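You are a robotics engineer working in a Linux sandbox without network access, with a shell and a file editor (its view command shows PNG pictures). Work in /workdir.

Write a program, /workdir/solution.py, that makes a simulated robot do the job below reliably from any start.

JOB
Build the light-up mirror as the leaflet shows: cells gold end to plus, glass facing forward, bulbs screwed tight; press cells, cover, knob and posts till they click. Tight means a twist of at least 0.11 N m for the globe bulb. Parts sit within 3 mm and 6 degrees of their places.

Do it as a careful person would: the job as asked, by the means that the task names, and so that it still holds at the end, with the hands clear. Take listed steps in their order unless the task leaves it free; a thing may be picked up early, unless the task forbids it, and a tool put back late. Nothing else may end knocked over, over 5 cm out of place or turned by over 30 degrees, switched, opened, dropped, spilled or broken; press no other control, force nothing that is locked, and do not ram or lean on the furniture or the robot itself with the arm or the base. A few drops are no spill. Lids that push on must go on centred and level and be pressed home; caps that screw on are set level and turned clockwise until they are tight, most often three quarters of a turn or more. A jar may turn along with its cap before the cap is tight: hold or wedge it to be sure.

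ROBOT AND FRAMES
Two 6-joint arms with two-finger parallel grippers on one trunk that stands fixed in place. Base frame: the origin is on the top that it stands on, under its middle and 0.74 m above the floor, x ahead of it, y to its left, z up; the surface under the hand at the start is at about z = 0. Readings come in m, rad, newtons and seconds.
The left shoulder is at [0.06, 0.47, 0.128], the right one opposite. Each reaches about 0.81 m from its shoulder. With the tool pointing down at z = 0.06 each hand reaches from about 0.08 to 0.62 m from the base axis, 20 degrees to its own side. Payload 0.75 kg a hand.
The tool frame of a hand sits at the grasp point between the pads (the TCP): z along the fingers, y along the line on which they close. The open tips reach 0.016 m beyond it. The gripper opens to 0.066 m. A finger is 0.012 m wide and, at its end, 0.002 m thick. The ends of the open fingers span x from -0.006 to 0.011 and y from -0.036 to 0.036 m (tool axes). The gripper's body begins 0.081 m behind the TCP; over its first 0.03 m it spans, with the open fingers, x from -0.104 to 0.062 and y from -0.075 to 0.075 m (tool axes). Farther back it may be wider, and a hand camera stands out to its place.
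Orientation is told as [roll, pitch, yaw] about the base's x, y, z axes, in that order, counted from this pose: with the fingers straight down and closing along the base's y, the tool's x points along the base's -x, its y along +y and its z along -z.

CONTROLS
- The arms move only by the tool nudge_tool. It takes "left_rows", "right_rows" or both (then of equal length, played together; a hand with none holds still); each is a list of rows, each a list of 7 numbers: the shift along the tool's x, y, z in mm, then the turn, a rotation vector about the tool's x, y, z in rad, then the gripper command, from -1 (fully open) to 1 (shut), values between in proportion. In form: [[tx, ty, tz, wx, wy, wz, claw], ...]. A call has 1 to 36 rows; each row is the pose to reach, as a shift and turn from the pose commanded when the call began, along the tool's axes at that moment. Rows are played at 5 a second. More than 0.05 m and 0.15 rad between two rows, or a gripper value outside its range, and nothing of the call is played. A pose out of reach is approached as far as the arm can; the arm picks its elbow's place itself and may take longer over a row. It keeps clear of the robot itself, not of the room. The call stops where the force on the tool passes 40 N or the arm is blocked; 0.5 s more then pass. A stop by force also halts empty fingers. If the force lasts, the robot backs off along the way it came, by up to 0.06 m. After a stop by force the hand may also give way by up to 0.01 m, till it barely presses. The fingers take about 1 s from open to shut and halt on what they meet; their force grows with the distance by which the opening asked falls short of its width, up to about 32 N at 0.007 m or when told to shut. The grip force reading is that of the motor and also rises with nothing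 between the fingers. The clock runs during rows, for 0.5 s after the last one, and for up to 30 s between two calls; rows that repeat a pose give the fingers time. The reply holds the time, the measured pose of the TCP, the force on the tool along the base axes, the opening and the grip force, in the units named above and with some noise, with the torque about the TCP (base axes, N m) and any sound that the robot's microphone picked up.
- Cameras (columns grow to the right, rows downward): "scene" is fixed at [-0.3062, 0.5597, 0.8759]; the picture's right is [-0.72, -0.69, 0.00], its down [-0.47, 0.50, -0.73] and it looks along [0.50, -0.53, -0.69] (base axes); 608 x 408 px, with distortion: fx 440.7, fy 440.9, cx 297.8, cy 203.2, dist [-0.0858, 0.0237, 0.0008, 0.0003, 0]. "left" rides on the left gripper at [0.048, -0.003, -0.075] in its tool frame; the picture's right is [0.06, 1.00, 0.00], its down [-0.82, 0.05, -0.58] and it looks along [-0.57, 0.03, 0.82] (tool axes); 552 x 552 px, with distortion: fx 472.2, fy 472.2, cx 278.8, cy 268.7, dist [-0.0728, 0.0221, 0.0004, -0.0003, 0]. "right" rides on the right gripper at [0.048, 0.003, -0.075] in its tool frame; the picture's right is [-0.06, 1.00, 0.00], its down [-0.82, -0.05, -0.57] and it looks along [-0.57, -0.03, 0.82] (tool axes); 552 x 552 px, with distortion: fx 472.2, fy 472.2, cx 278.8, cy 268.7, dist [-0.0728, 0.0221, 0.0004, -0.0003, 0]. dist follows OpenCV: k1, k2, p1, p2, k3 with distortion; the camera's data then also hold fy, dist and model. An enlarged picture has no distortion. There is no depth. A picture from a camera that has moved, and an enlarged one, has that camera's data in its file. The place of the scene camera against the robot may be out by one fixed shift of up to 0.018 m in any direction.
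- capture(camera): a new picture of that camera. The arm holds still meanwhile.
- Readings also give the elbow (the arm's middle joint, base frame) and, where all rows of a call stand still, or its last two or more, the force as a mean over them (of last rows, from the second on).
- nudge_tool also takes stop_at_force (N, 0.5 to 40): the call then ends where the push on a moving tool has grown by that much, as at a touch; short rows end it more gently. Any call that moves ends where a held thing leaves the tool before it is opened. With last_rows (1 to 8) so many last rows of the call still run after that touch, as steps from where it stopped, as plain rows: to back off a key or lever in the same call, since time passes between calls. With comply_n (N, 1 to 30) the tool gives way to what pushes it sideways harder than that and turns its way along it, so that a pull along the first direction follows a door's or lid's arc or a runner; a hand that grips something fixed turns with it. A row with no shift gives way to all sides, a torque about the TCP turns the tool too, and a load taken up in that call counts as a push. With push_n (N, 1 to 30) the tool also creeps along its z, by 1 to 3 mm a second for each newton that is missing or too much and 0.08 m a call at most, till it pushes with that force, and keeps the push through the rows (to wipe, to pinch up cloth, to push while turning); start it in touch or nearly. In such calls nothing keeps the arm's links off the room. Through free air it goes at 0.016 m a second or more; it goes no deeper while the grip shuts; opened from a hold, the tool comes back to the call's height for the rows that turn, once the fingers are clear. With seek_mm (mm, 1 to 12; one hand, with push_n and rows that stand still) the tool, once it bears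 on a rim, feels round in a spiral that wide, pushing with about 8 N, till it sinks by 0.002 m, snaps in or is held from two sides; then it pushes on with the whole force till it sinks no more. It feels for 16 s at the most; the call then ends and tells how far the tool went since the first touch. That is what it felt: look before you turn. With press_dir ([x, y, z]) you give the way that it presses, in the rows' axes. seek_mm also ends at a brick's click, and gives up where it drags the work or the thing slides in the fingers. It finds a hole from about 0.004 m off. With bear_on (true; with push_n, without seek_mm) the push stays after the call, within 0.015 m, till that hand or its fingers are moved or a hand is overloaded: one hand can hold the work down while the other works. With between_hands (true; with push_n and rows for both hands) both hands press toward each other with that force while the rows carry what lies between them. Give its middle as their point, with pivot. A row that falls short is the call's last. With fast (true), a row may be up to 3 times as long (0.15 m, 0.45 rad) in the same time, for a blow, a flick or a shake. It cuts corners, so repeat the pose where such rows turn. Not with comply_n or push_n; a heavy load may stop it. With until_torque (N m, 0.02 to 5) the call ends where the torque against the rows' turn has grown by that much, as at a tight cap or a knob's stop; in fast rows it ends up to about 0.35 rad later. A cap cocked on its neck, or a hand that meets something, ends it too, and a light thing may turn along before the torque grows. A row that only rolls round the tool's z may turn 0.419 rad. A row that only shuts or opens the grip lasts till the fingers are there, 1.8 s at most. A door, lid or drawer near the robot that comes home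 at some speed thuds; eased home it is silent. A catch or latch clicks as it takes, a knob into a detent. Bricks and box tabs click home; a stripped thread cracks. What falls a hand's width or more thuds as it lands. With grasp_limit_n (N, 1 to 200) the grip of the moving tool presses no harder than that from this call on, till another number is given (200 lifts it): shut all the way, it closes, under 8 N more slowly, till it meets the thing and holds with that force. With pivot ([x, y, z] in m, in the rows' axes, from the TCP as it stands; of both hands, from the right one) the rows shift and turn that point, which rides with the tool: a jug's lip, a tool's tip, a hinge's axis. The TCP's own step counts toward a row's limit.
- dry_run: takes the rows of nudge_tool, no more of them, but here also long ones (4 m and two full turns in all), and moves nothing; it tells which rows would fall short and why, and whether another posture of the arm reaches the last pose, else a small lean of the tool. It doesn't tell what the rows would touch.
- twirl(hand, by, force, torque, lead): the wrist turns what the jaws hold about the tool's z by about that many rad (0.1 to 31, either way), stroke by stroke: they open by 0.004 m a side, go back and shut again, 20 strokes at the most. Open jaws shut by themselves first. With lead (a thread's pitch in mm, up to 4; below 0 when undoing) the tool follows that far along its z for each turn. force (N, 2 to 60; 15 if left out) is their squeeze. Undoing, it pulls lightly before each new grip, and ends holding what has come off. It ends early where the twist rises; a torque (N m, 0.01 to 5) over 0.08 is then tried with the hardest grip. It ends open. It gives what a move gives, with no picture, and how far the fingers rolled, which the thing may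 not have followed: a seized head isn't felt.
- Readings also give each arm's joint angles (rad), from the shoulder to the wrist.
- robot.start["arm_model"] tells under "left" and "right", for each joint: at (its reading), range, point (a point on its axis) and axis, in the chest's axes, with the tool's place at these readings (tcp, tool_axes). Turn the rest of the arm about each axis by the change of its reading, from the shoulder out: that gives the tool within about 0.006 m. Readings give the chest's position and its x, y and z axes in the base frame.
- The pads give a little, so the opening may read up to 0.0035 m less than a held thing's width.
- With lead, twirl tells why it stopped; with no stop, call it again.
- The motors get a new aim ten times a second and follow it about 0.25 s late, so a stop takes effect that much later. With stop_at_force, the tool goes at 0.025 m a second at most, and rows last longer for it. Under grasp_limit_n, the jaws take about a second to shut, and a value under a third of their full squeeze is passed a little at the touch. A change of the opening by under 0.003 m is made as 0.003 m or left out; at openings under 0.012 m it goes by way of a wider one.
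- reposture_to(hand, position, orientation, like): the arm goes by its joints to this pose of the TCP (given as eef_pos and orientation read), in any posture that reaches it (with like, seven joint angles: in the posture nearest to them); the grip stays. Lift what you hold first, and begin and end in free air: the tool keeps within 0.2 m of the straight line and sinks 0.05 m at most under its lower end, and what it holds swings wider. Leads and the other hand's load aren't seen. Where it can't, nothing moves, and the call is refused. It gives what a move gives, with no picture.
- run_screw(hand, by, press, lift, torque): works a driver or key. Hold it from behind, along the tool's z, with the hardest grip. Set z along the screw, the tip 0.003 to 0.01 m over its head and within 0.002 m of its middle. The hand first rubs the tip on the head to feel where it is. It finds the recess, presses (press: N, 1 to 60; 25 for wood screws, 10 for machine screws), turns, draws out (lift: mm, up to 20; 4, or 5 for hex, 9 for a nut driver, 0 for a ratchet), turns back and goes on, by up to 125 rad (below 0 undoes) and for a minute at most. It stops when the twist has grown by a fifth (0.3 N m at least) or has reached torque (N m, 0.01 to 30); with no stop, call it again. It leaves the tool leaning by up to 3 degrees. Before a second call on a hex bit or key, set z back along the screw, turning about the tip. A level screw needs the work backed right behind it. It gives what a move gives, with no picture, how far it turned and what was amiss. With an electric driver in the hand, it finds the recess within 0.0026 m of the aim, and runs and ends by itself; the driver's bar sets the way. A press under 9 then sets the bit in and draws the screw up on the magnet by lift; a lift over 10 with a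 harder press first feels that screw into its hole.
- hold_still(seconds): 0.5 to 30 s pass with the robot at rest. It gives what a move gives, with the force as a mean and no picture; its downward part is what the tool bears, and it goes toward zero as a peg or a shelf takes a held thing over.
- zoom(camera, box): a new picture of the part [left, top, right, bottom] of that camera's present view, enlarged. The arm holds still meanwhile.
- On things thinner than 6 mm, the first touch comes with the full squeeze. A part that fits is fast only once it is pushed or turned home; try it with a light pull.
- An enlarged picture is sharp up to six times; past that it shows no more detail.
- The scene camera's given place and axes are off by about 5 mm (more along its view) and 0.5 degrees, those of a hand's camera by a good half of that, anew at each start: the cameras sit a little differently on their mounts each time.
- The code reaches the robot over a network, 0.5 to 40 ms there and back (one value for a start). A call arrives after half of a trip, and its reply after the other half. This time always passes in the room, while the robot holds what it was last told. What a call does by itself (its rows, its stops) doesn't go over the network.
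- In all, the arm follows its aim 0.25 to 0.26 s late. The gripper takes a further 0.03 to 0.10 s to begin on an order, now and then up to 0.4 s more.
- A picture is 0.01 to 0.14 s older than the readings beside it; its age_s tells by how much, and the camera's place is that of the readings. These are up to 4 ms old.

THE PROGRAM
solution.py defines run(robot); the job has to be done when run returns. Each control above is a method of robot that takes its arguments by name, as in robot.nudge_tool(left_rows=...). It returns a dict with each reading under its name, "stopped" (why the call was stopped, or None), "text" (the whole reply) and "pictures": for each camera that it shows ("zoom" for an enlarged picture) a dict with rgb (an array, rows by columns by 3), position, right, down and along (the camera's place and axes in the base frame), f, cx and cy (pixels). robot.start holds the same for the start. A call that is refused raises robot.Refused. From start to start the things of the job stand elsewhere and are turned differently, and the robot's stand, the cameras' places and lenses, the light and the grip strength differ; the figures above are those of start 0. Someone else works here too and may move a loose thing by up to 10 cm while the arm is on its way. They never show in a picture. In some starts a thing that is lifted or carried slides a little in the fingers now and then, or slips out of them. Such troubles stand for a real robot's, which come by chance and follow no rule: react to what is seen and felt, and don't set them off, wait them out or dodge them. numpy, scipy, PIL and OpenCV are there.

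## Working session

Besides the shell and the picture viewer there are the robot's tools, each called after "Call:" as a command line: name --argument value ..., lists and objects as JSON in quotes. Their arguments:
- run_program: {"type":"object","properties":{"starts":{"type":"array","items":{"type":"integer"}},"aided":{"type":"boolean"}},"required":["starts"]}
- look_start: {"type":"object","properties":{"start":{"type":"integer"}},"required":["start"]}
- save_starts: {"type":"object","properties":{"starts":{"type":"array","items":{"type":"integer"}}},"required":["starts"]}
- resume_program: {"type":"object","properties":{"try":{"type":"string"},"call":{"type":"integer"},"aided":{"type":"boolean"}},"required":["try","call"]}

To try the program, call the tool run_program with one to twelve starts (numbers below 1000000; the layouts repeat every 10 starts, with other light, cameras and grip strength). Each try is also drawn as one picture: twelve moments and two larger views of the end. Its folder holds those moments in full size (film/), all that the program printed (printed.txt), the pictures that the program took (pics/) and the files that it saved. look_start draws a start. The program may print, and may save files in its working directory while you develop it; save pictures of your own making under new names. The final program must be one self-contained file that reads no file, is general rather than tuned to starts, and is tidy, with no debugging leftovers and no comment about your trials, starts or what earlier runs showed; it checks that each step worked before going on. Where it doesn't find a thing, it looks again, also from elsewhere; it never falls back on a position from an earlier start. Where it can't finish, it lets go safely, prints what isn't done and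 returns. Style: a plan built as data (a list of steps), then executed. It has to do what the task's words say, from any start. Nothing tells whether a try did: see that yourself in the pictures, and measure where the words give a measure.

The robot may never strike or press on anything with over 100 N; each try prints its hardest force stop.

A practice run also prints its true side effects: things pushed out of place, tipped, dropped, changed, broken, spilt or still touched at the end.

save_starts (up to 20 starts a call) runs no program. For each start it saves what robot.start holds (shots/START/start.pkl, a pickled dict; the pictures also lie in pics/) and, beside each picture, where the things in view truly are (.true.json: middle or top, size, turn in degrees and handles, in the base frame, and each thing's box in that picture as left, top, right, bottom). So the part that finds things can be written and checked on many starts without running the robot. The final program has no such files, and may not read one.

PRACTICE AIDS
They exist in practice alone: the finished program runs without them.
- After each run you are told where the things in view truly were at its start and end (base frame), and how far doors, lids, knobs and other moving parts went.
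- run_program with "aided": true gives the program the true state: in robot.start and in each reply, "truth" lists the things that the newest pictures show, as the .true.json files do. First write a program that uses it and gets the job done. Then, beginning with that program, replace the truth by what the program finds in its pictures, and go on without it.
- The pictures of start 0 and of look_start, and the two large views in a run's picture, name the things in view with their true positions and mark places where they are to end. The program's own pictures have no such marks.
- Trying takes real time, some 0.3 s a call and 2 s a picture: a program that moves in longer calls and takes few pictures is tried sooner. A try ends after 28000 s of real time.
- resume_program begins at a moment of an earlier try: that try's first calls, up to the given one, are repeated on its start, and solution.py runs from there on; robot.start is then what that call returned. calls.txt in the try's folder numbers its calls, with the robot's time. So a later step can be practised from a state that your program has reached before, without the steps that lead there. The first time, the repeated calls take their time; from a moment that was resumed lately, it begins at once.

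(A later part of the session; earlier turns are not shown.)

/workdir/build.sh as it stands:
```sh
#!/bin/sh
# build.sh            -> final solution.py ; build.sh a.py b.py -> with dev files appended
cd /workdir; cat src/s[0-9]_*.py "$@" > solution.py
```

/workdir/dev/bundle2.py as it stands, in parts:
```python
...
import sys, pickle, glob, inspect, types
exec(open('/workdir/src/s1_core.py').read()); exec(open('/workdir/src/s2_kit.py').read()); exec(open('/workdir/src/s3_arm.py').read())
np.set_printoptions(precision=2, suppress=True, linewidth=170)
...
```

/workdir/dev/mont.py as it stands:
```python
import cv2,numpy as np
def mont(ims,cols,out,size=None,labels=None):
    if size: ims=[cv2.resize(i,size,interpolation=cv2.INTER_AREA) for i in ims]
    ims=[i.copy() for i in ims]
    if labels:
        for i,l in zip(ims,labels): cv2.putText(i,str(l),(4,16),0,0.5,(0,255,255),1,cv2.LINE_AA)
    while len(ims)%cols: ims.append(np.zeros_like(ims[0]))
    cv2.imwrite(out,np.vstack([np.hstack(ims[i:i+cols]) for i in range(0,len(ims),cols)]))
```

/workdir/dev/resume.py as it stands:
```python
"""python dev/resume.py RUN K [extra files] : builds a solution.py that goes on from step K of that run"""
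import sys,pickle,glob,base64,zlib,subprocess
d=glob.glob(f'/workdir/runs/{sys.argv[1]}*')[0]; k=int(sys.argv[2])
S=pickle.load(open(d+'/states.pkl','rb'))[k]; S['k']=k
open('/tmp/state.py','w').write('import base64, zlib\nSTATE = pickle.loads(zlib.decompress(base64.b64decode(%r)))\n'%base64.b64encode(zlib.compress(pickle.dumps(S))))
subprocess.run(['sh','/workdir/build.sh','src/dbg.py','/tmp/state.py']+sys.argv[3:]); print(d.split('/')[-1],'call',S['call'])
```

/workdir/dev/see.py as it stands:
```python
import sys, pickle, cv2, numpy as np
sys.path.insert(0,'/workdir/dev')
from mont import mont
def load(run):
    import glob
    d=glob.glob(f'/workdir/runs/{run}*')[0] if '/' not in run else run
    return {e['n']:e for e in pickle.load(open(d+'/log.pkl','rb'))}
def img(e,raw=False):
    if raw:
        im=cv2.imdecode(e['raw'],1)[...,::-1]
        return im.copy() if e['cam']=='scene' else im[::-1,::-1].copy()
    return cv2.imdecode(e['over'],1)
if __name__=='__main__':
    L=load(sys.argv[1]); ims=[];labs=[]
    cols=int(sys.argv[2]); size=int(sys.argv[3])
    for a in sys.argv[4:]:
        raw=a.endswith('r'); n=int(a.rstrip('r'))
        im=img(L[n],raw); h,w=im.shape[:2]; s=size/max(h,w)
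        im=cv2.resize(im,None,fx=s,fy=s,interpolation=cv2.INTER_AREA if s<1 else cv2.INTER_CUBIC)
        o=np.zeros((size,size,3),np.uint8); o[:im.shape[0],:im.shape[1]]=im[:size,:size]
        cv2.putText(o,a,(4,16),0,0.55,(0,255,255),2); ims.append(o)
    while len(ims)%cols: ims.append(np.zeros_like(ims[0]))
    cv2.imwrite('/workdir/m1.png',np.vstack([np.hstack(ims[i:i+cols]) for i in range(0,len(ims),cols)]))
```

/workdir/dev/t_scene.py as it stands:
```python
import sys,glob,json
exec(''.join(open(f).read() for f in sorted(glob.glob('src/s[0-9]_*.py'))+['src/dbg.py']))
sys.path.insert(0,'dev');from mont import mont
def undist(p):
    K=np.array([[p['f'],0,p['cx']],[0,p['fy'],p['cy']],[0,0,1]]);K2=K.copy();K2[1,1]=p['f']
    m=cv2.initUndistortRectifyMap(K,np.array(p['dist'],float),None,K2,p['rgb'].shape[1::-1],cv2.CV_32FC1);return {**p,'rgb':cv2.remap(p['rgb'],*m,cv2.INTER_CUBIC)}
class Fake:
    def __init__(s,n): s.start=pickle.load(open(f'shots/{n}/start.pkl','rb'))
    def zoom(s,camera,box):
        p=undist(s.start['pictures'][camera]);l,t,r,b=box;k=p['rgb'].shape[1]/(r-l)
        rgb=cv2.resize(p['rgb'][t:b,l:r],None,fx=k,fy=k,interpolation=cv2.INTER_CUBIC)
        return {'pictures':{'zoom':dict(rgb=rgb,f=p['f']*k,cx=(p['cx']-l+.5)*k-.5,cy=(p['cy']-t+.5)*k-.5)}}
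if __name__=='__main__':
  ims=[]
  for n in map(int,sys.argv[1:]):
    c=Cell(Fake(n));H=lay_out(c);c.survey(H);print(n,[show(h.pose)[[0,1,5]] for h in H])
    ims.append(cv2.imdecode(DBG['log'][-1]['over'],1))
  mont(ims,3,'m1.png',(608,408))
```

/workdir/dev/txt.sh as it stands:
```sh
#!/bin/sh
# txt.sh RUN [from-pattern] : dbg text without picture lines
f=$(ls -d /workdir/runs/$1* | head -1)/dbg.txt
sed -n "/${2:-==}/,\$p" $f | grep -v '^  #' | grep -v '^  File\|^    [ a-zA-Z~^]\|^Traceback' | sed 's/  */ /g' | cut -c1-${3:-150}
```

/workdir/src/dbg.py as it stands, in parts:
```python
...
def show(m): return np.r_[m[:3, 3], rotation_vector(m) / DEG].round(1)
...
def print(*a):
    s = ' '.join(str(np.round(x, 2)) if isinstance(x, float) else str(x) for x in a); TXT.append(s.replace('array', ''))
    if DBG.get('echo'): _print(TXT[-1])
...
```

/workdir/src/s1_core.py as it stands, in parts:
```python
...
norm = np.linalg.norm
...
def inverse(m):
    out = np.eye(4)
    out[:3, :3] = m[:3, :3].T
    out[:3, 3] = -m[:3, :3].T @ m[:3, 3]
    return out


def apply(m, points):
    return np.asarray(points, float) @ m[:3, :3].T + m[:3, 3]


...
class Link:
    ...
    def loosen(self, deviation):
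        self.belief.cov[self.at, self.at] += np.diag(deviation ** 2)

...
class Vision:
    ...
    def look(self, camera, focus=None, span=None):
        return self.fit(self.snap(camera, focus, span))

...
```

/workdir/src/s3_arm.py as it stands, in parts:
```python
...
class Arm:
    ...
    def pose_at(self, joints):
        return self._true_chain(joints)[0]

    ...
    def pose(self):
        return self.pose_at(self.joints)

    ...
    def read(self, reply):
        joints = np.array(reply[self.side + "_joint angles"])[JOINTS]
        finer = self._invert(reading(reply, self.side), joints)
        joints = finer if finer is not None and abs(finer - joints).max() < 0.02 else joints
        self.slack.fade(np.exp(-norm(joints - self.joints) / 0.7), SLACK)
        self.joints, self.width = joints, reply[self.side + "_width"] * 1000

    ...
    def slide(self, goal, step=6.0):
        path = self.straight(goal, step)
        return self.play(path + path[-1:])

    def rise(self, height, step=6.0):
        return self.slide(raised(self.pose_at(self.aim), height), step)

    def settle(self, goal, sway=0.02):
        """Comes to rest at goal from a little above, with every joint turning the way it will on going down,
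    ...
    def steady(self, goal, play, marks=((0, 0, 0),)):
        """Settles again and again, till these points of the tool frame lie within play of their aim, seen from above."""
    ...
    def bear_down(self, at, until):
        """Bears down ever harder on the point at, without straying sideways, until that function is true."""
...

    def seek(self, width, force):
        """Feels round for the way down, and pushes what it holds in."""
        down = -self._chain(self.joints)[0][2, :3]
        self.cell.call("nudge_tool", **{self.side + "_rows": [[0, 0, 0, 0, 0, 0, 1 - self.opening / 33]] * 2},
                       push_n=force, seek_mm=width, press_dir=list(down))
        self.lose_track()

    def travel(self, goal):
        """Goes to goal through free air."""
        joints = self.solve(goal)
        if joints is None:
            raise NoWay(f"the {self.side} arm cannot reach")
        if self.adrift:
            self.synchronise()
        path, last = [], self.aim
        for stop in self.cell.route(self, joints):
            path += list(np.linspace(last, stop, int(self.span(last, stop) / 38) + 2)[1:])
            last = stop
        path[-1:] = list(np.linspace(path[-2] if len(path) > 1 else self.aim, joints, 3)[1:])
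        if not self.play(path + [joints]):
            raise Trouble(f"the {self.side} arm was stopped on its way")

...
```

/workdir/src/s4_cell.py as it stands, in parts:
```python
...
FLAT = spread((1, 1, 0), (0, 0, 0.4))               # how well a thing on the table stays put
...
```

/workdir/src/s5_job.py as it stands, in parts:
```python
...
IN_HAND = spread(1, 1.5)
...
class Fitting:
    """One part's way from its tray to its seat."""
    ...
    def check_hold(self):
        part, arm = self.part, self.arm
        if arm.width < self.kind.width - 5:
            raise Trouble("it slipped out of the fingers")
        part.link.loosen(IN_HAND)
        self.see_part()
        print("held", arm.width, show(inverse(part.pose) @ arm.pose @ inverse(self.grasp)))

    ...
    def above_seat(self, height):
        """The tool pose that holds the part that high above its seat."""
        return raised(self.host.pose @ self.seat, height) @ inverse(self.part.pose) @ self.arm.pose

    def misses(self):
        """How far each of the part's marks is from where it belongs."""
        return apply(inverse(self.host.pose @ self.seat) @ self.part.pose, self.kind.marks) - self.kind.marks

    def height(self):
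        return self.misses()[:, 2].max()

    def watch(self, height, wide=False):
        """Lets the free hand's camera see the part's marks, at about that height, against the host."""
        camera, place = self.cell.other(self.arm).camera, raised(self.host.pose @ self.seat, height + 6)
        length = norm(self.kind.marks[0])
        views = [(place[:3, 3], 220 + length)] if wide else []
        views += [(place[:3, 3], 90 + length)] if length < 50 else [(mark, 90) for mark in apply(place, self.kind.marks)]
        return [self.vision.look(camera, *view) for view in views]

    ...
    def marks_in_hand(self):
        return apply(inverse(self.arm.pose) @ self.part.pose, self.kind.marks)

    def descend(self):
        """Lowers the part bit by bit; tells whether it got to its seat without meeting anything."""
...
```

```bash
cd /workdir && sh dev/txt.sh 017 'stroke' 400 | grep -v steady | tail -42; grep -A1 -E '^(tight|more)' runs/017*/dbg.txt | grep bulb | cut -c1-120; python dev/see.py 017 3 420 13 14 15
```

```text
stroke j6 -1.4 T 0.1 w 31.2 16.1 [-0.17 1.4 0.3 ] 
stroke j6 -1.4 T 0.08 w 31.2 15.8 [-1.35 1.01 -1.62] 
stroke j6 -1.4 T 0.04 w 31.2 14.6 [-2.15 0.31 -2.24] 
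stroke j6 -1.39 T 0.02 w 31.5 15.5 [-2.25 0.72 -2.95] 
 ! nudge_tool {'stopped': 'stopped in row 21 (left hand): the torque grew by the amount asked; the commanded pose is now the measured one', 'stopped in row 21 (left hand)': 'the torque grew by the amount asked; the commanded pose is now the measured one'}
stroke j6 -0.56 T -0.2 w 31.5 16.1 [-1.36 0.52 -3.26] stopped in row 21 (left hand): the torque grew by the amount asked; the commanded pose is now the measured one
 ! nudge_tool {'stopped': 'stopped in row 11 (left hand): the torque grew by the amount asked; the commanded pose is now the measured one', 'stopped in row 11 (left hand)': 'the torque grew by the amount asked; the commanded pose is now the measured one'}
tight True j6 -0.68 T 0.07 w 31.2 32.4 [-1.07 0.51 -3.26] stopped in row 11 (left hand): the torque grew by the amount asked; the commanded pose is now the measured one
more j6 -0.68 T 0.33 w 31.2 32.6 [-0.97 0.51 -3.26] 
more j6 -0.68 T 0.57 w 31.2 33.0 [-0.88 0.51 -3.26] 
more j6 -0.69 T 0.7 w 31.2 33.0 [-0.97 0.31 -3.46] 
more j6 -0.73 T 0.63 w 31.2 31.8 [-0.97 0.62 -3.47] 
more j6 -0.76 T 0.65 w 31.0 31.8 [-0.97 0.52 -3.47] 
more j6 -0.78 T 0.65 w 31.0 31.2 [-0.77 0.71 -3.16] 
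more j6 -0.83 T 0.65 w 31.0 31.3 [-0.77 0.81 -3.07] 
more j6 -0.84 T 0.73 w 31.0 31.6 [-0.67 0.81 -3.06] 
more j6 -0.86 T 0.78 w 31.0 30.9 [-0.29 1.11 -3.14] 
more j6 -0.89 T 0.81 w 31.0 32.0 [ 0.01 1.01 -3.16] 
more j6 -0.94 T 0.8 w 31.2 31.8 [ 0.21 0.81 -3.17] 
more j6 -0.94 T 0.92 w 31.2 32.3 [ 0.31 0.91 -3.17] 
more j6 -0.99 T 0.76 w 31.5 32.6 [ 0.41 0.91 -3.26] 
more j6 -1.01 T 0.76 w 31.5 32.7 [ 0.9 1.21 -3.46] 
screwed [ 0. 0.1 0.3 -0.4 0.1 -0. ]
== 16 magnifier call 439 854.6
grasp left -15/0 [ -4.5 0. 77.1 178.5 -0. 23.5] [-30. -92. 6. 0. 0. 0.]
fetch miss [-0.85 0.3 0.37]
at grasp [ 0.25 -0.22 -0.14]
width 54.5
held 54.5 [-0.1 -0.6 0.6 -0.4 0.1 0.5]
held 54.5 [-0. -0.6 0.5 -0.5 0.1 0.3]
held 54.5 [ 0.2 -0.5 0.1 -0.4 -0.1 0.4]
held 54.5 [ 0.1 -0.4 0.1 -0.3 -0.1 0.6]
hover [1.5 0. 0. ] [ 0.65 0.43 28.42]
 down 21.4 [ 0.99 -1.3 22.59] []
 down 14.4 [ 0.61 -0.75 20.85] []
stuck [ 0.67 -0.58 20.96]
 ! nudge_tool {'stopped': 'stopped in row 2 (left hand): it sank and bears again, or is held from two sides; the commanded pose is now the measured one', 'the left tool went since the first touch': [0.0134, -0.0009, -0.0059], 'stopped in row 2 (left hand)': 'it sank and bears again, or is held from two sides; the commanded pose is now the measured one'}
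clock: 924.4 left_eef_pos: [0.149, -0.0975, 0.0979] left_orientation: [0.051, 0.276, -3.14] left_ft_force: [-1.2, 7.5, -2.9] left_mean force: [-0.73, -1.01, 9.23] left_wrist_torque: [-0.27, -0.15, -0.07] left_width: 0.0542 left_gripper_force: 32.4 left_joint angles: [1.508, 0.812, 0.0, 0.764, -0.274 5.0
sought [14.75 -2.65 14.88] [181.4 -2.1 0. -0. -0. 0.3] [ 0.2 -0.5 0. -0.3 -0.1 0.7]
 _do_step(cell, holders, step); save_state(cell, k + 1); dump()
<run_path>.Trouble: it is not where it was

     [('e bulb', [0.22, 0.032, 0.194], -60.0, 1), ('plinth', [0.176, 0.0, 0.021], -90.0, 0)]
     [('e bulb', [0.22, 0.032, 0.194], -60.0, 1), ('plinth', [0.176, 0.0, 0.021], -90.0, 0)]
     [('e bulb', [0.221, 0.032, 0.194], -60.0, 1), ('plinth', [0.176, 0.0, 0.021], -90.0, 0)]
     [('e bulb', [0.221, 0.032, 0.194], -60.0, 2), ('plinth', [0.176, 0.0, 0.021], -90.0, 0)]
     [('e bulb', [0.22, 0.032, 0.194], -60.0, 1), ('plinth', [0.176, 0.0, 0.021], -90.0, 0)]
     [('e bulb', [0.221, 0.032, 0.194], -60.0, 2), ('plinth', [0.176, 0.0, 0.021], -90.0, 0)]
     [('e bulb', [0.221, 0.032, 0.194], -60.0, 1), ('plinth', [0.176, 0.0, 0.021], -90.0, 0)]
     [('e bulb', [0.221, 0.032, 0.194], -60.0, 1), ('plinth', [0.176, 0.0, 0.021], -90.0, 0)]
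     [('e bulb', [0.221, 0.032, 0.194], -60.0, 1), ('plinth', [0.176, 0.0, 0.021], -90.0, 0)]
     [('e bulb', [0.221, 0.032, 0.194], -60.0, 1), ('plinth', [0.176, 0.0, 0.021], -90.0, 0)]
     [('e bulb', [0.221, 0.032, 0.194], -60.0, 1), ('plinth', [0.176, 0.0, 0.021], -90.0, 0)]
     [('e bulb', [0.221, 0.032, 0.194], -60.0, 1), ('plinth', [0.177, 0.0, 0.021], -90.0, 0)]
     [('e bulb', [0.221, 0.032, 0.194], -60.0, 1), ('plinth', [0.177, 0.0, 0.021], -90.0, 0)]
     [('e bulb', [0.221, 0.032, 0.194], -60.0, 0), ('plinth', [0.177, 0.0, 0.021], -90.0, 0)]
     [('e bulb', [0.221, 0.032, 0.194], -60.0, 0), ('plinth', [0.177, 0.0, 0.021], -90.0, 0)]
```

View /workdir/m1.png

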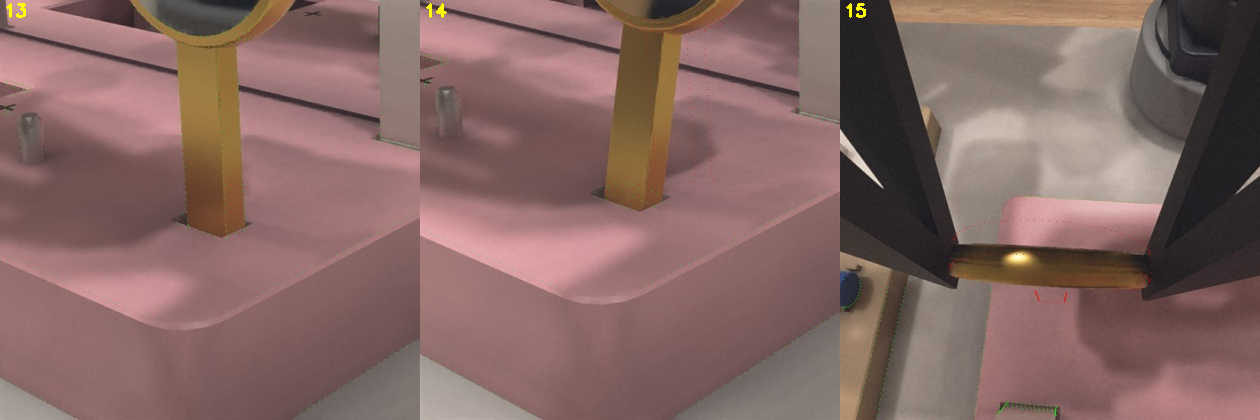

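```bash
cd /workdir
python - <<'E'
p='src/s3_arm.py'; s=open(p).read()
a=s.index('    def seek('); b=s.index('    def travel(')
s=s[:a]+s[b:]
open(p,'w').write(s)
E
cat > /tmp/x.py <<'E'
def only(robot): return [16]
def insert(self):
    kind, arm = self.kind, self.arm
    arm.travel(self.above_seat(kind.depth + 25))
    arm.settle(self.above_seat(kind.depth + 12))
    self.check_hold()
    viewpoints = self.viewpoints()
    next(viewpoints, None); next(viewpoints, None)
    for probe in [(1.5,0,0),(-1.5,0,0),(0,2,0),(0,-1.5,0),(-1,-1,0),(0,0,0),(0,0,0)]:
        probe=np.array(probe)
        arm.steady(pose(probe) @ self.above_seat(kind.depth + 3), kind.play, self.marks_in_hand())
        self.watch(kind.depth)
        print("hover", probe, self.misses().ravel())
        if not self.descend():
            self.watch(self.height()); print("stuck", self.misses().ravel())
            h=self.height()
            arm.bear_down(self.part.pose[:3, 3], lambda force: force > 15 or self.height() < h - 3)
            self.watch(self.height()); print("sought", self.misses().ravel(), show(self.host.pose), show(inverse(self.part.pose) @ arm.pose @ inverse(self.grasp)))
        arm.rise(kind.depth + 10 - self.height())
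        self.check_hold(); self.cell.things[0].link.loosen(FLAT / 3); self.watch(kind.depth, True)
Fitting.insert = insert
Fitting.release = lambda s: 0
E
python dev/resume.py 017 16 /tmp/x.py
```

```text
017_start2 call 439
```

Call:
resume_program --try "017_start2" --call 439

```text
start 2: the program ran to its end; ended at 988 s after 97 calls; force stops 0; side effects: mirror spot is still touched; picture: runs/018_start2/film.png
truly, at the start (base frame, m): mirror panel middle [0.184, 0.314, 0.066], turned -6.0 degrees; bulb rail middle [0.171, 0.19, 0.04], turned -6.0 degrees; round magnifier middle [0.178, 0.252, 0.055], turned -6.0 degrees; blue cell middle [0.166, -0.229, 0.031], turned -90.0 degrees; blue cell middle [0.165, -0.315, 0.031], turned -90.0 degrees; battery cover middle [0.091, -0.237, 0.033], turned -90.0 degrees; dimmer knob middle [0.091, -0.327, 0.031], turned -90.0 degrees; grooved post middle [0.093, 0.261, 0.084], turned -96.0 degrees; grooved post middle [0.262, 0.243, 0.084], turned -96.0 degrees; globe bulb middle [0.224, -0.233, 0.035], turned -90.0 degrees; globe bulb middle [0.224, -0.313, 0.035], turned -90.0 degrees; globe bulb middle [0.284, -0.233, 0.035], turned -90.0 degrees; globe bulb middle [0.284, -0.313, 0.035], turned -90.0 degrees; bulb holder middle [0.179, -0.272, 0.014], turned -90.0 degrees; frame holder middle [0.178, 0.252, 0.012], turned -96.0 degrees
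truly, at the end (base frame, m): mirror panel middle [0.222, 0.0, 0.09], turned -90.0 degrees; bulb rail middle [0.221, 0.001, 0.166], turned -90.0 degrees; round magnifier middle [0.149, -0.092, 0.088], turned -91.0 degrees; blue cell middle [0.165, -0.23, 0.031], turned -91.0 degrees; battery cover middle [0.09, -0.237, 0.033], turned -91.0 degrees; grooved post middle [0.221, 0.101, 0.084], turned -89.0 degrees; grooved post middle [0.222, -0.099, 0.084], turned -89.0 degrees; globe bulb middle [0.222, 0.094, 0.194], turned -60.0 degrees; globe bulb middle [0.222, 0.032, 0.194], turned -60.0 degrees; globe bulb middle [0.283, -0.234, 0.035], turned -91.0 degrees; globe bulb middle [0.283, -0.314, 0.035], turned -91.0 degrees; mirror plinth middle [0.177, 0.001, 0.021], turned -90.0 degrees; bulb holder middle [0.178, -0.273, 0.014], turned -91.0 degrees; mirror leaflet middle [0.446, 0.0, 0.133], turned -90.0 degrees; frame holder middle [0.177, 0.253, 0.012], turned -96.0 degrees
EXC 16magnifier Trouble('it is not where it was')
real 267 pics 36
```

```bash
cd /workdir && sh dev/txt.sh 018 'width' 200 | grep -v steady | tail -70
```

```text
width 54.5
held 54.5 [ 0.3 -1.4 0.6 -1.1 -0. 0.5]
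held 54.5 [ 0.3 -1.4 0.2 -1.2 -0.1 0.2]
held 54.5 [ 0.5 -1.4 -0.2 -1.1 -0.3 0.2]
held 54.5 [ 0.6 -1.4 -0.1 -1. -0.3 0.4]
hover [1.5 0. 0. ] [ 1.93 -0.64 28.09]
 down 21.1 [ 1.16 -0.9 21.9 ] []
 down 14.1 [ 0.57 -0.57 20.57] []
stuck [ 0.36 -0.38 20.55]
press 6 [-2.51 1.29 11.76] [] [-0.5, 16.3, -2.6]
press 9 [-2.42 1.38 9.99] [] [-0.3, 3.4, 0.8]
press 12 [-1.02 0.49 8.26] [] [0.4, 6.0, 3.9]
press 15 [-1.01 -0.1 0.89] [] [0.3, 13.3, -0.7]
sought [ 0.12 0.46 11.39] [180.7 -2. 0. -0. -0. 0.3] [ 0.6 -1.4 -0.1 -1. -0.3 0.6]
held 54.5 [ 0.4 -1.3 0.3 -1.2 -0.1 0.4]
hover [-1.5 0. 0. ] [-1.95 -0.7 27.33]
 down 20.3 [-0.45 -0.58 21.15] []
 down 13.3 [-0.13 -0.19 18.01] []
stuck [-0.11 -0.11 17.82]
press 6 [2.54 1. 5.03] [] [1.5, 9.7, -5.2]
press 9 [2.44 0.79 5.25] [] [1.1, 8.0, -1.6]
press 12 [-1.33 0.47 3.88] [] [1.3, 1.3, 2.6]
press 15 [-3.62 0.36 -1.09] [] [2.6, -12.9, 6.3]
sought [-6.12 0.2 12.59] [180.2 -2.2 0. -0. -0. 0.2] [ 0.4 -1.3 0.1 -1. -0.1 0.7]
held 54.5 [ 1.8 -1.4 0.4 -1.3 -0.1 0.1]
hover [0 2 0] [-0.48 1.85 27.05]
 down 20.0 [ 0.43 0.28 27.53] []
stuck [ 0.45 0.31 27.52]
press 6 [-1.81 2.43 7.5 ] [] [-0.2, 6.0, -1.3]
press 9 [-3.31 2.01 9.02] [] [-1.7, 7.7, 0.0]
press 12 [-3.12 1.82 4.33] [] [0.1, 2.8, 1.9]
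sought [-0.64 1.68 23.46] [180.4 -2.4 0. -0. -0. 0.2] [ 1.5 -1.3 0.3 -1.3 0.1 -0.1]
held 54.5 [ 1.9 -1.3 0.7 -1.3 -0.1 -0.4]
hover [ 0. -1.5 0. ] [ 0.11 -1.99 26.92]
 down 19.9 [ 0.7 -2.06 23.42] []
 down 12.9 [ 0.96 -2.62 23.36] []
stuck [ 0.97 -2.61 23.35]
press 6 [-2.65 3.55 14.13] [] [-0.3, 12.4, -1.3]
press 9 [-2.58 1.51 13.4 ] [] [-1.1, 9.9, -0.9]
press 12 [-2.66 0.92 10.28] [] [0.5, -16.7, 11.2]
press 15 [-2.75 0.84 10.24] [] [-0.6, -10.9, 16.1]
sought [-2.94 -2.48 23.04] [180.3 -2.2 0. -0. -0. 0.3] [ 1.7 -1.3 0.3 -1.3 -0. -0.4]
held 54.5 [ 2. -1.4 0.7 -1.4 -0.2 -0.5]
hover [-1 -1 0] [-0.96 -0.34 26.97]
 down 20.0 [-0.84 -1.73 23.14] []
 down 13.0 [-0.39 -2.22 23.11] []
stuck [-0.37 -2.22 23.1 ]
press 6 [-3.51 2.66 13.38] [] [-0.3, 20.8, -4.4]
press 9 [-3.14 2.14 12.25] [] [-1.3, 21.1, -3.4]
press 12 [-3.42 0.45 8.13] [] [-0.7, 9.8, -0.7]
press 15 [-4.29 0.57 -1.14] [] [-0.8, 3.3, -0.4]
sought [-5.9 -0.01 11.61] [180.2 -2.2 0. -0. -0. 0.3] [ 1.8 -1.4 0.5 -1.5 -0.1 -0.6]
 _do_step(cell, holders, step); save_state(cell, k + 1); dump()
<run_path>.Trouble: it is not where it was
```

```bash
cd /workdir && cat > /tmp/x.py <<'E'
def only(robot): return [16]
def descend(self):
    arm, kind = self.arm, self.kind
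    aim, pecks = self.height(), 0
    while aim > -0.9:
        inside = aim < kind.depth - 25
        drop = min(aim + 1, 14 if inside else 6)
        aim -= drop
        if not arm.rise(-drop, 3.5):
            return False
        print("  down", round(aim, 1), self.misses().ravel(), arm.pose[:3,3]-arm.pose_at(arm.aim)[:3,3])
        if self.height() > max(aim + (7 if inside else 3.5), kind.shy):
            pecks += 1
            if pecks > 4 or self.height() > kind.depth - 1.5:
                return False
            foot = apply(arm.pose, self.marks_in_hand()).mean(0)
            pushed = (foot - apply(arm.pose_at(arm.aim), self.marks_in_hand()).mean(0)) * (1, 1, 0)
            shift = pushed + 0.3 * pushed / (norm(pushed) + 0.1)
            up = self.height() - aim + 2
            arm.slide(pose(shift + Z * up) @ arm.pose_at(arm.aim), 2)
            aim += up
            print("  peck", shift, self.misses().ravel())
    return True
Fitting.descend = descend
def insert(self):
    kind, arm = self.kind, self.arm
    arm.travel(self.above_seat(kind.depth + 25))
    arm.settle(self.above_seat(kind.depth + 12))
    self.check_hold()
    viewpoints = self.viewpoints()
    next(viewpoints, None); next(viewpoints, None)
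    for probe in [(1.2,0,0),(-1.2,0,0),(0,1,0),(0,-1,0),(-1,-1,0),(1,1,0),(0,0,0),(0,0,0)]:
        probe=np.array(probe)
        arm.steady(pose(probe) @ self.above_seat(kind.depth + 3), kind.play, self.marks_in_hand())
        self.watch(kind.depth)
        print("hover", probe, self.misses().ravel())
        ok = self.descend()
        self.watch(self.height()); print("IN" if ok else "stuck", self.misses().ravel())
        arm.rise(kind.depth + 10 - self.height())
        self.part.link.loosen(IN_HAND); self.vision.look(arm.camera); self.cell.things[0].link.loosen(FLAT / 3); self.watch(kind.depth, True)
Fitting.insert = insert
Fitting.release = lambda s: 0
E
python dev/resume.py 017 16 /tmp/x.py
```

```text
017_start2 call 439
```

Call:
resume_program --try "017_start2" --call 439

```text
start 2: the program ran to its end; ended at 1020 s after 126 calls; force stops 0; side effects: mirror spot is still touched; picture: runs/019_start2/film.png
truly, at the start (base frame, m): mirror panel middle [0.184, 0.314, 0.066], turned -6.0 degrees; bulb rail middle [0.171, 0.19, 0.04], turned -6.0 degrees; round magnifier middle [0.178, 0.252, 0.055], turned -6.0 degrees; blue cell middle [0.166, -0.229, 0.031], turned -90.0 degrees; blue cell middle [0.165, -0.315, 0.031], turned -90.0 degrees; battery cover middle [0.091, -0.237, 0.033], turned -90.0 degrees; dimmer knob middle [0.091, -0.327, 0.031], turned -90.0 degrees; grooved post middle [0.093, 0.261, 0.084], turned -96.0 degrees; grooved post middle [0.262, 0.243, 0.084], turned -96.0 degrees; globe bulb middle [0.224, -0.233, 0.035], turned -90.0 degrees; globe bulb middle [0.224, -0.313, 0.035], turned -90.0 degrees; globe bulb middle [0.284, -0.233, 0.035], turned -90.0 degrees; globe bulb middle [0.284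, -0.313, 0.035], turned -90.0 degrees; bulb holder middle [0.179, -0.272, 0.014], turned -90.0 degrees; frame holder middle [0.178, 0.252, 0.012], turned -96.0 degrees
truly, at the end (base frame, m): mirror panel middle [0.222, 0.0, 0.09], turned -90.0 degrees; bulb rail middle [0.221, 0.001, 0.166], turned -90.0 degrees; round magnifier middle [0.147, -0.091, 0.083], turned -90.0 degrees; blue cell middle [0.165, -0.23, 0.031], turned -91.0 degrees; blue cell middle [0.164, -0.316, 0.031], turned -91.0 degrees; battery cover middle [0.09, -0.237, 0.033], turned -91.0 degrees; dimmer knob middle [0.089, -0.327, 0.031], turned -91.0 degrees; grooved post middle [0.221, 0.101, 0.084], turned -89.0 degrees; grooved post middle [0.222, -0.099, 0.084], turned -89.0 degrees; globe bulb middle [0.222, 0.094, 0.194], turned -60.0 degrees; globe bulb middle [0.222, 0.032, 0.194], turned -60.0 degrees; globe bulb middle [0.283, -0.234, 0.035], turned -91.0 degrees; globe bulb middle [0.283, -0.314, 0.035], turned -91.0 degrees; mirror plinth middle [0.177, 0.001, 0.021], turned -90.0 degrees; bulb holder middle [0.178, -0.273, 0.014], turned -91.0 degrees; mirror leaflet middle [0.446, 0.0, 0.133], turned -90.0 degrees
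real 343 pics 48
```

```bash
cd /workdir && sh dev/txt.sh 019 'hover' 200 | grep -v steady | tail -90
```

```text
hover [1.2 0. 0. ] [ 0.61 0.32 24.99]
 down 19.0 [ 0.55 0.05 21.39] [-0.1 -0.19 0.46]
 down 13.0 [ 0.11 -0.36 16.17] [-0.58 -0.37 1.25]
 down 7.0 [-0.05 -0.35 11.17] [-0.77 -0.36 2.25]
 peck [-1.26 -0.64 0. ] [ 0.1 0.22 10.7 ]
 down 7.2 [ 0.06 -0.09 5.99] [ 0.27 -0.68 -3.11]
 down 1.2 [-0.31 0.19 -0.03] [-0.29 -0.15 -3.13]
 down -1.0 [-0.2 0.07 -0.06] [-0.18 -0.05 -0.98]
IN [-0.07 0.48 0.06]
hover [-1.2 0. 0. ] [-0.66 1.09 24.62]
 down 18.6 [ 0.81 0.69 20.45] [ 1.17 0.07 -0.51]
 down 12.6 [ 0.84 0.99 14.14] [ 1.19 0.38 -0.8 ]
 down 6.6 [ 0.94 0.08 12.31] [ 1.3 -0.21 3.37]
 peck [ 2.22 -0.35 0. ] [ 0.76 0.98 13.63]
 down 8.3 [ 0.97 0.01 10.61] [-0.73 -0.27 0.01]
 down 2.3 [0.93 0.46 3.71] [-0.63 0.04 -0.87]
 down -1.0 [1.04 0.46 0.41] [-0.52 0.04 -0.86]
IN [1.17 0.69 0.36]
hover [0 1 0] [-0.02 0.77 26.58]
 down 20.6 [ 0.99 0.62 22.45] [ 0.37 -0.44 1.2 ]
 down 14.6 [ 1.11 0.66 17.81] [ 0.48 -0.22 2.59]
 down 8.6 [ 0.96 0.43 12.19] [ 0.4 -0.31 3. ]
 peck [ 0.82 -0.9 0. ] [ 1.05 1.03 12.31]
 down 8.2 [1.11 1.11 4.07] [-0.03 0.79 -4.68]
 down 2.2 [0.92 1.11 0.07] [-0.22 0.79 -2.67]
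 down -1.0 [ 1.19 0.17 -0.14] [-0.11 0.09 0.31]
IN [ 1.24 0.53 -0.3 ]
hover [ 0 -1 0] [-0.59 -1.06 27.49]
 down 21.5 [-0.53 -0.32 21.64] [-0.42 0.35 0.58]
 down 15.5 [-0.32 -0.72 21.71] [-0.21 0.26 6.66]
 peck [-0.51 -0.08 0. ] [-0.04 -3.18 32.52]
 down 17.7 [ 0.38 -2.61 26.32] [ 0.82 -0.67 9.08]
stuck [ 0.86 -1.96 26.15]
hover [-1 -1 0] [-0.97 -1.13 26.75]
 down 20.7 [-0.86 -1.74 26.73] [ 0.26 -0.17 5.6 ]
stuck [-0.95 -1.82 26.82]
hover [1 1 0] [ 1.24 1.2 28.99]
 down 23.0 [ 1.46 1.25 21.28] [0.69 0.33 0.16]
 down 17.0 [ 0.99 0.6 19.75] [0.2 0.04 4.64]
 down 11.0 [ 1.01 0.3 14.14] [ 0.22 -0.26 5.05]
 down 5.0 [ 1.12 0.29 10.82] [ 0.32 -0.26 7.75]
 peck [ 0.2 -1.08 0. ] [1.24 1.01 8.88]
 down 6.8 [ 1.09 0.89 -0.15] [-0.08 0.48 -4.99]
 down 0.8 [ 1.3 0.73 -0.45] [-0.26 0.49 0.7 ]
 down -1.0 [ 1.39 0.47 -0.46] [-0.25 0.39 2.5 ]
IN [ 1.37 1.07 -0.35]
hover [0 0 0] [ 0.22 0.14 27.14]
 down 21.1 [ 0.45 -0.51 21.22] [ 0.46 -0.71 0.28]
 down 15.1 [ 0.5 0.21 14.99] [0.47 0.01 0.08]
 down 9.1 [0.54 0.88 8.49] [ 0.48 0.52 -0.4 ]
 down 3.1 [0.56 0.38 5.56] [0.49 0.33 2.68]
 down -1.0 [ 0.5 0.69 -0.05] [0.4 0.63 1.23]
IN [0.82 0.91 0.04]
hover [0 0 0] [-0.23 0.46 26.47]
 down 20.5 [ 0.17 -0.35 24.96] [ 0.51 -0.07 4.04]
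stuck [-0.02 -0.25 24.78]
```

```bash
cd /workdir && tail -4 src/s3_arm.py; head -22 src/s4_cell.py; cat dev/t_fake.py; ls runs/019*/pics | wc -l; grep -c zoom runs/019*/calls.txt; python - <<'E'
import json,glob
f=sorted(glob.glob('/workdir/shots/2/pics/*scene*true.json'))[0]
print(str(json.load(open(f)))[:900])
E
```

```text
FINGER_SOLIDS = [Solid(np.array(FINGER) * (1, k, 1)) for k in (1, -1)]
HAND_SOLIDS = [Solid(corners(*box)) for box in (((-24, -78, -106), (24, 78, -74)), ((20, -14, -100), (66, 14, -64)),
                                                ((-106, -34, -150), (-45, 34, -95)), ((-40, -40, -230), (40, 40, -100)))]


# ---------------------------------------------------------------- the work cell

WORK_AREA = np.array([200.0, 0, 25]), (140, 400)    # middle and half size of the table within reach
POLE = np.array([(0, 0, z, 52) for z in (0, 50)] + [(-0.4 * k, 0, 80 + k, 42) for k in range(0, 500, 40)])
AFAR = np.array([-300.0, 200, 500])                 # any eye from which to take points of an outline
FLAT = spread((1, 1, 0), (0, 0, 0.4))               # how well a thing on the table stays put


class Cell:
    """The robot and the things round it."""

    def __init__(self, robot):
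        self.robot, self.belief = robot, Belief()
        self.arms = [Arm(self, side) for side in ("left", "right")]
        self.scene = Camera(self.belief, "scene", robot.start["pictures"]["scene"], None, np.eye(4), spread(11, 0.5))
        self.vision = Vision(robot, self.belief)
        self.vision.arms, self.things = self.arms, self.vision.things
        self.heard, self.backdrop, self.chance = [], [], np.random.default_rng(0)

    def call(self, control, **arguments):
# kinematic dry run without pictures: checks reach, routes and grasps
exec(open('dev/t_scene.py').read().split("if __name__")[0])
import json
class Ideal(Fake):
    def __init__(s,n): super().__init__(n);s.state={k:v for k,v in s.start.items()};s.state.update(stopped=None,text='');s.cmd={};s.rows=0
    def _set(s,side,m):
        a=[a for a in s.cell.arms if a.side==side][0];q=a._invert(m,a.joints if a.command is None else a.aim);assert q is not None
        s.cmd[side]=m;q=q-a.lag;m=a._chain(q)[0];r=(m@FINGERS_DOWN)[:3,:3]
        s.state[side+'_eef_pos']=m[:3,3]/1000;s.state[side+'_orientation']=[np.arctan2(r[2,1],r[2,2]),-np.arcsin(r[2,0]),np.arctan2(r[1,0],r[0,0])];s.state[side+'_joint angles']=np.insert(q,2,0)
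    def reposture_to(s,hand,position,orientation,like): s._set(hand,reading({hand+'_eef_pos':position,hand+'_orientation':orientation},hand));return dict(s.state)
    Refused=ValueError
    def twirl(s,**k): return dict(s.state,stopped='tight')
    def nudge_tool(s,**k):
        for side in('left','right'):
            if side+'_rows' in k:
                r=k[side+'_rows'][-1];s.rows+=len(k[side+'_rows'])+2.5;s.state['clock']=s.rows/5
                if side in s.cmd: s._set(side,s.cmd[side]@pose(r[:3],r[3:6]))
                s.state[side+'_width']=max((1-r[6])*.033,s.hold if r[6]==1 else 0)
        return dict(s.state)
def only(robot): return range(17)
Vision.snap=lambda s,*a,**k:None
Vision.fit=lambda s,*a,**k:defaultdict(lambda:Sight(100,1,1))
def acq(s,p,things,*a,**k):
    if not things[0].known:
        t=json.load(open(f'shots/{N}/pics/000_scene.true.json'));t=t if isinstance(t,list) else t['things'];nm={'bulb tray':'bulb holder','frame tray':'frame holder'}.get(things[0].name)
        x=[x for x in t if x['name']==nm]
        things[0].hang(None,pose((x[0]['centre'][0]*1000,x[0]['centre'][1]*1000,0),Z*(x[0]['yaw']+90)*DEG) if x else pose((176,0,0)),FLAT)
    for t in things: t.known=True
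    return True
Vision.acquire=acq
Fitting.press=lambda s:None
_ci=Cell.__init__
def ci(s,robot):
    _ci(s,robot);robot.robot.cell=s
    for a in s.arms: s.belief.mean[a.offsets.at]=np.random.default_rng(N+len(a.side)).normal(0,1,6)*np.array([1,1,1,3,3,3])*DEG*ERR
Cell.__init__=ci
_fi=Fitting.__init__
def fi(s,cell,*a): _fi(s,cell,*a);cell.robot.robot.hold=s.kind.width/1000
Fitting.__init__=fi
DBG['dir']='/tmp';ERR=float(sys.argv[1])
for N in map(int,sys.argv[2:]):
    TXT.clear();r=Ideal(N);r.hold=0;run(r);_print(N,r.state['clock'],[' '.join(l.split()[1:3]) for l in TXT if l.startswith('grasp')])
98
185
{'time_s': 0.0, 'things': [{'name': 'mirror panel', 'centre': [0.184, 0.314, 0.066], 'size': [0.184, 0.006, 0.119], 'yaw': -6.0, 'tilt': 0, 'foot_top_z': [0.006, 0.125], 'box': [208, 132, 263, 176]}, {'name': 'bulb rail', 'centre': [0.171, 0.19, 0.04], 'size': [0.244, 0.032, 0.031], 'yaw': -6.0, 'tilt': 0, 'foot_top_z': [0.024, 0.055], 'box': [233, 164, 297, 208]}, {'name': 'round magnifier', 'centre': [0.178, 0.252, 0.055], 'size': [0.056, 0.008, 0.098], 'yaw': -6.0, 'tilt': 0, 'foot_top_z': [0.006, 0.104], 'box': [240, 159, 257, 182]}, {'name': 'blue cell', 'centre': [0.166, -0.229, 0.031], 'size': [0.065, 0.018, 0.018], 'yaw': -90.0, 'tilt': 10, 'foot_top_z': [0.02, 0.041], 'box': [363, 265, 388, 286]}, {'name': 'blue cell', 'centre': [0.165, -0.315, 0.031], 'size': [0.065, 0.018, 0.018], 'yaw': -90.0, 'tilt': 10, 'foot_top_z': [0.02, 0.041], 'box': [391, 286, 418, 308]}, {'name': 'ba
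```

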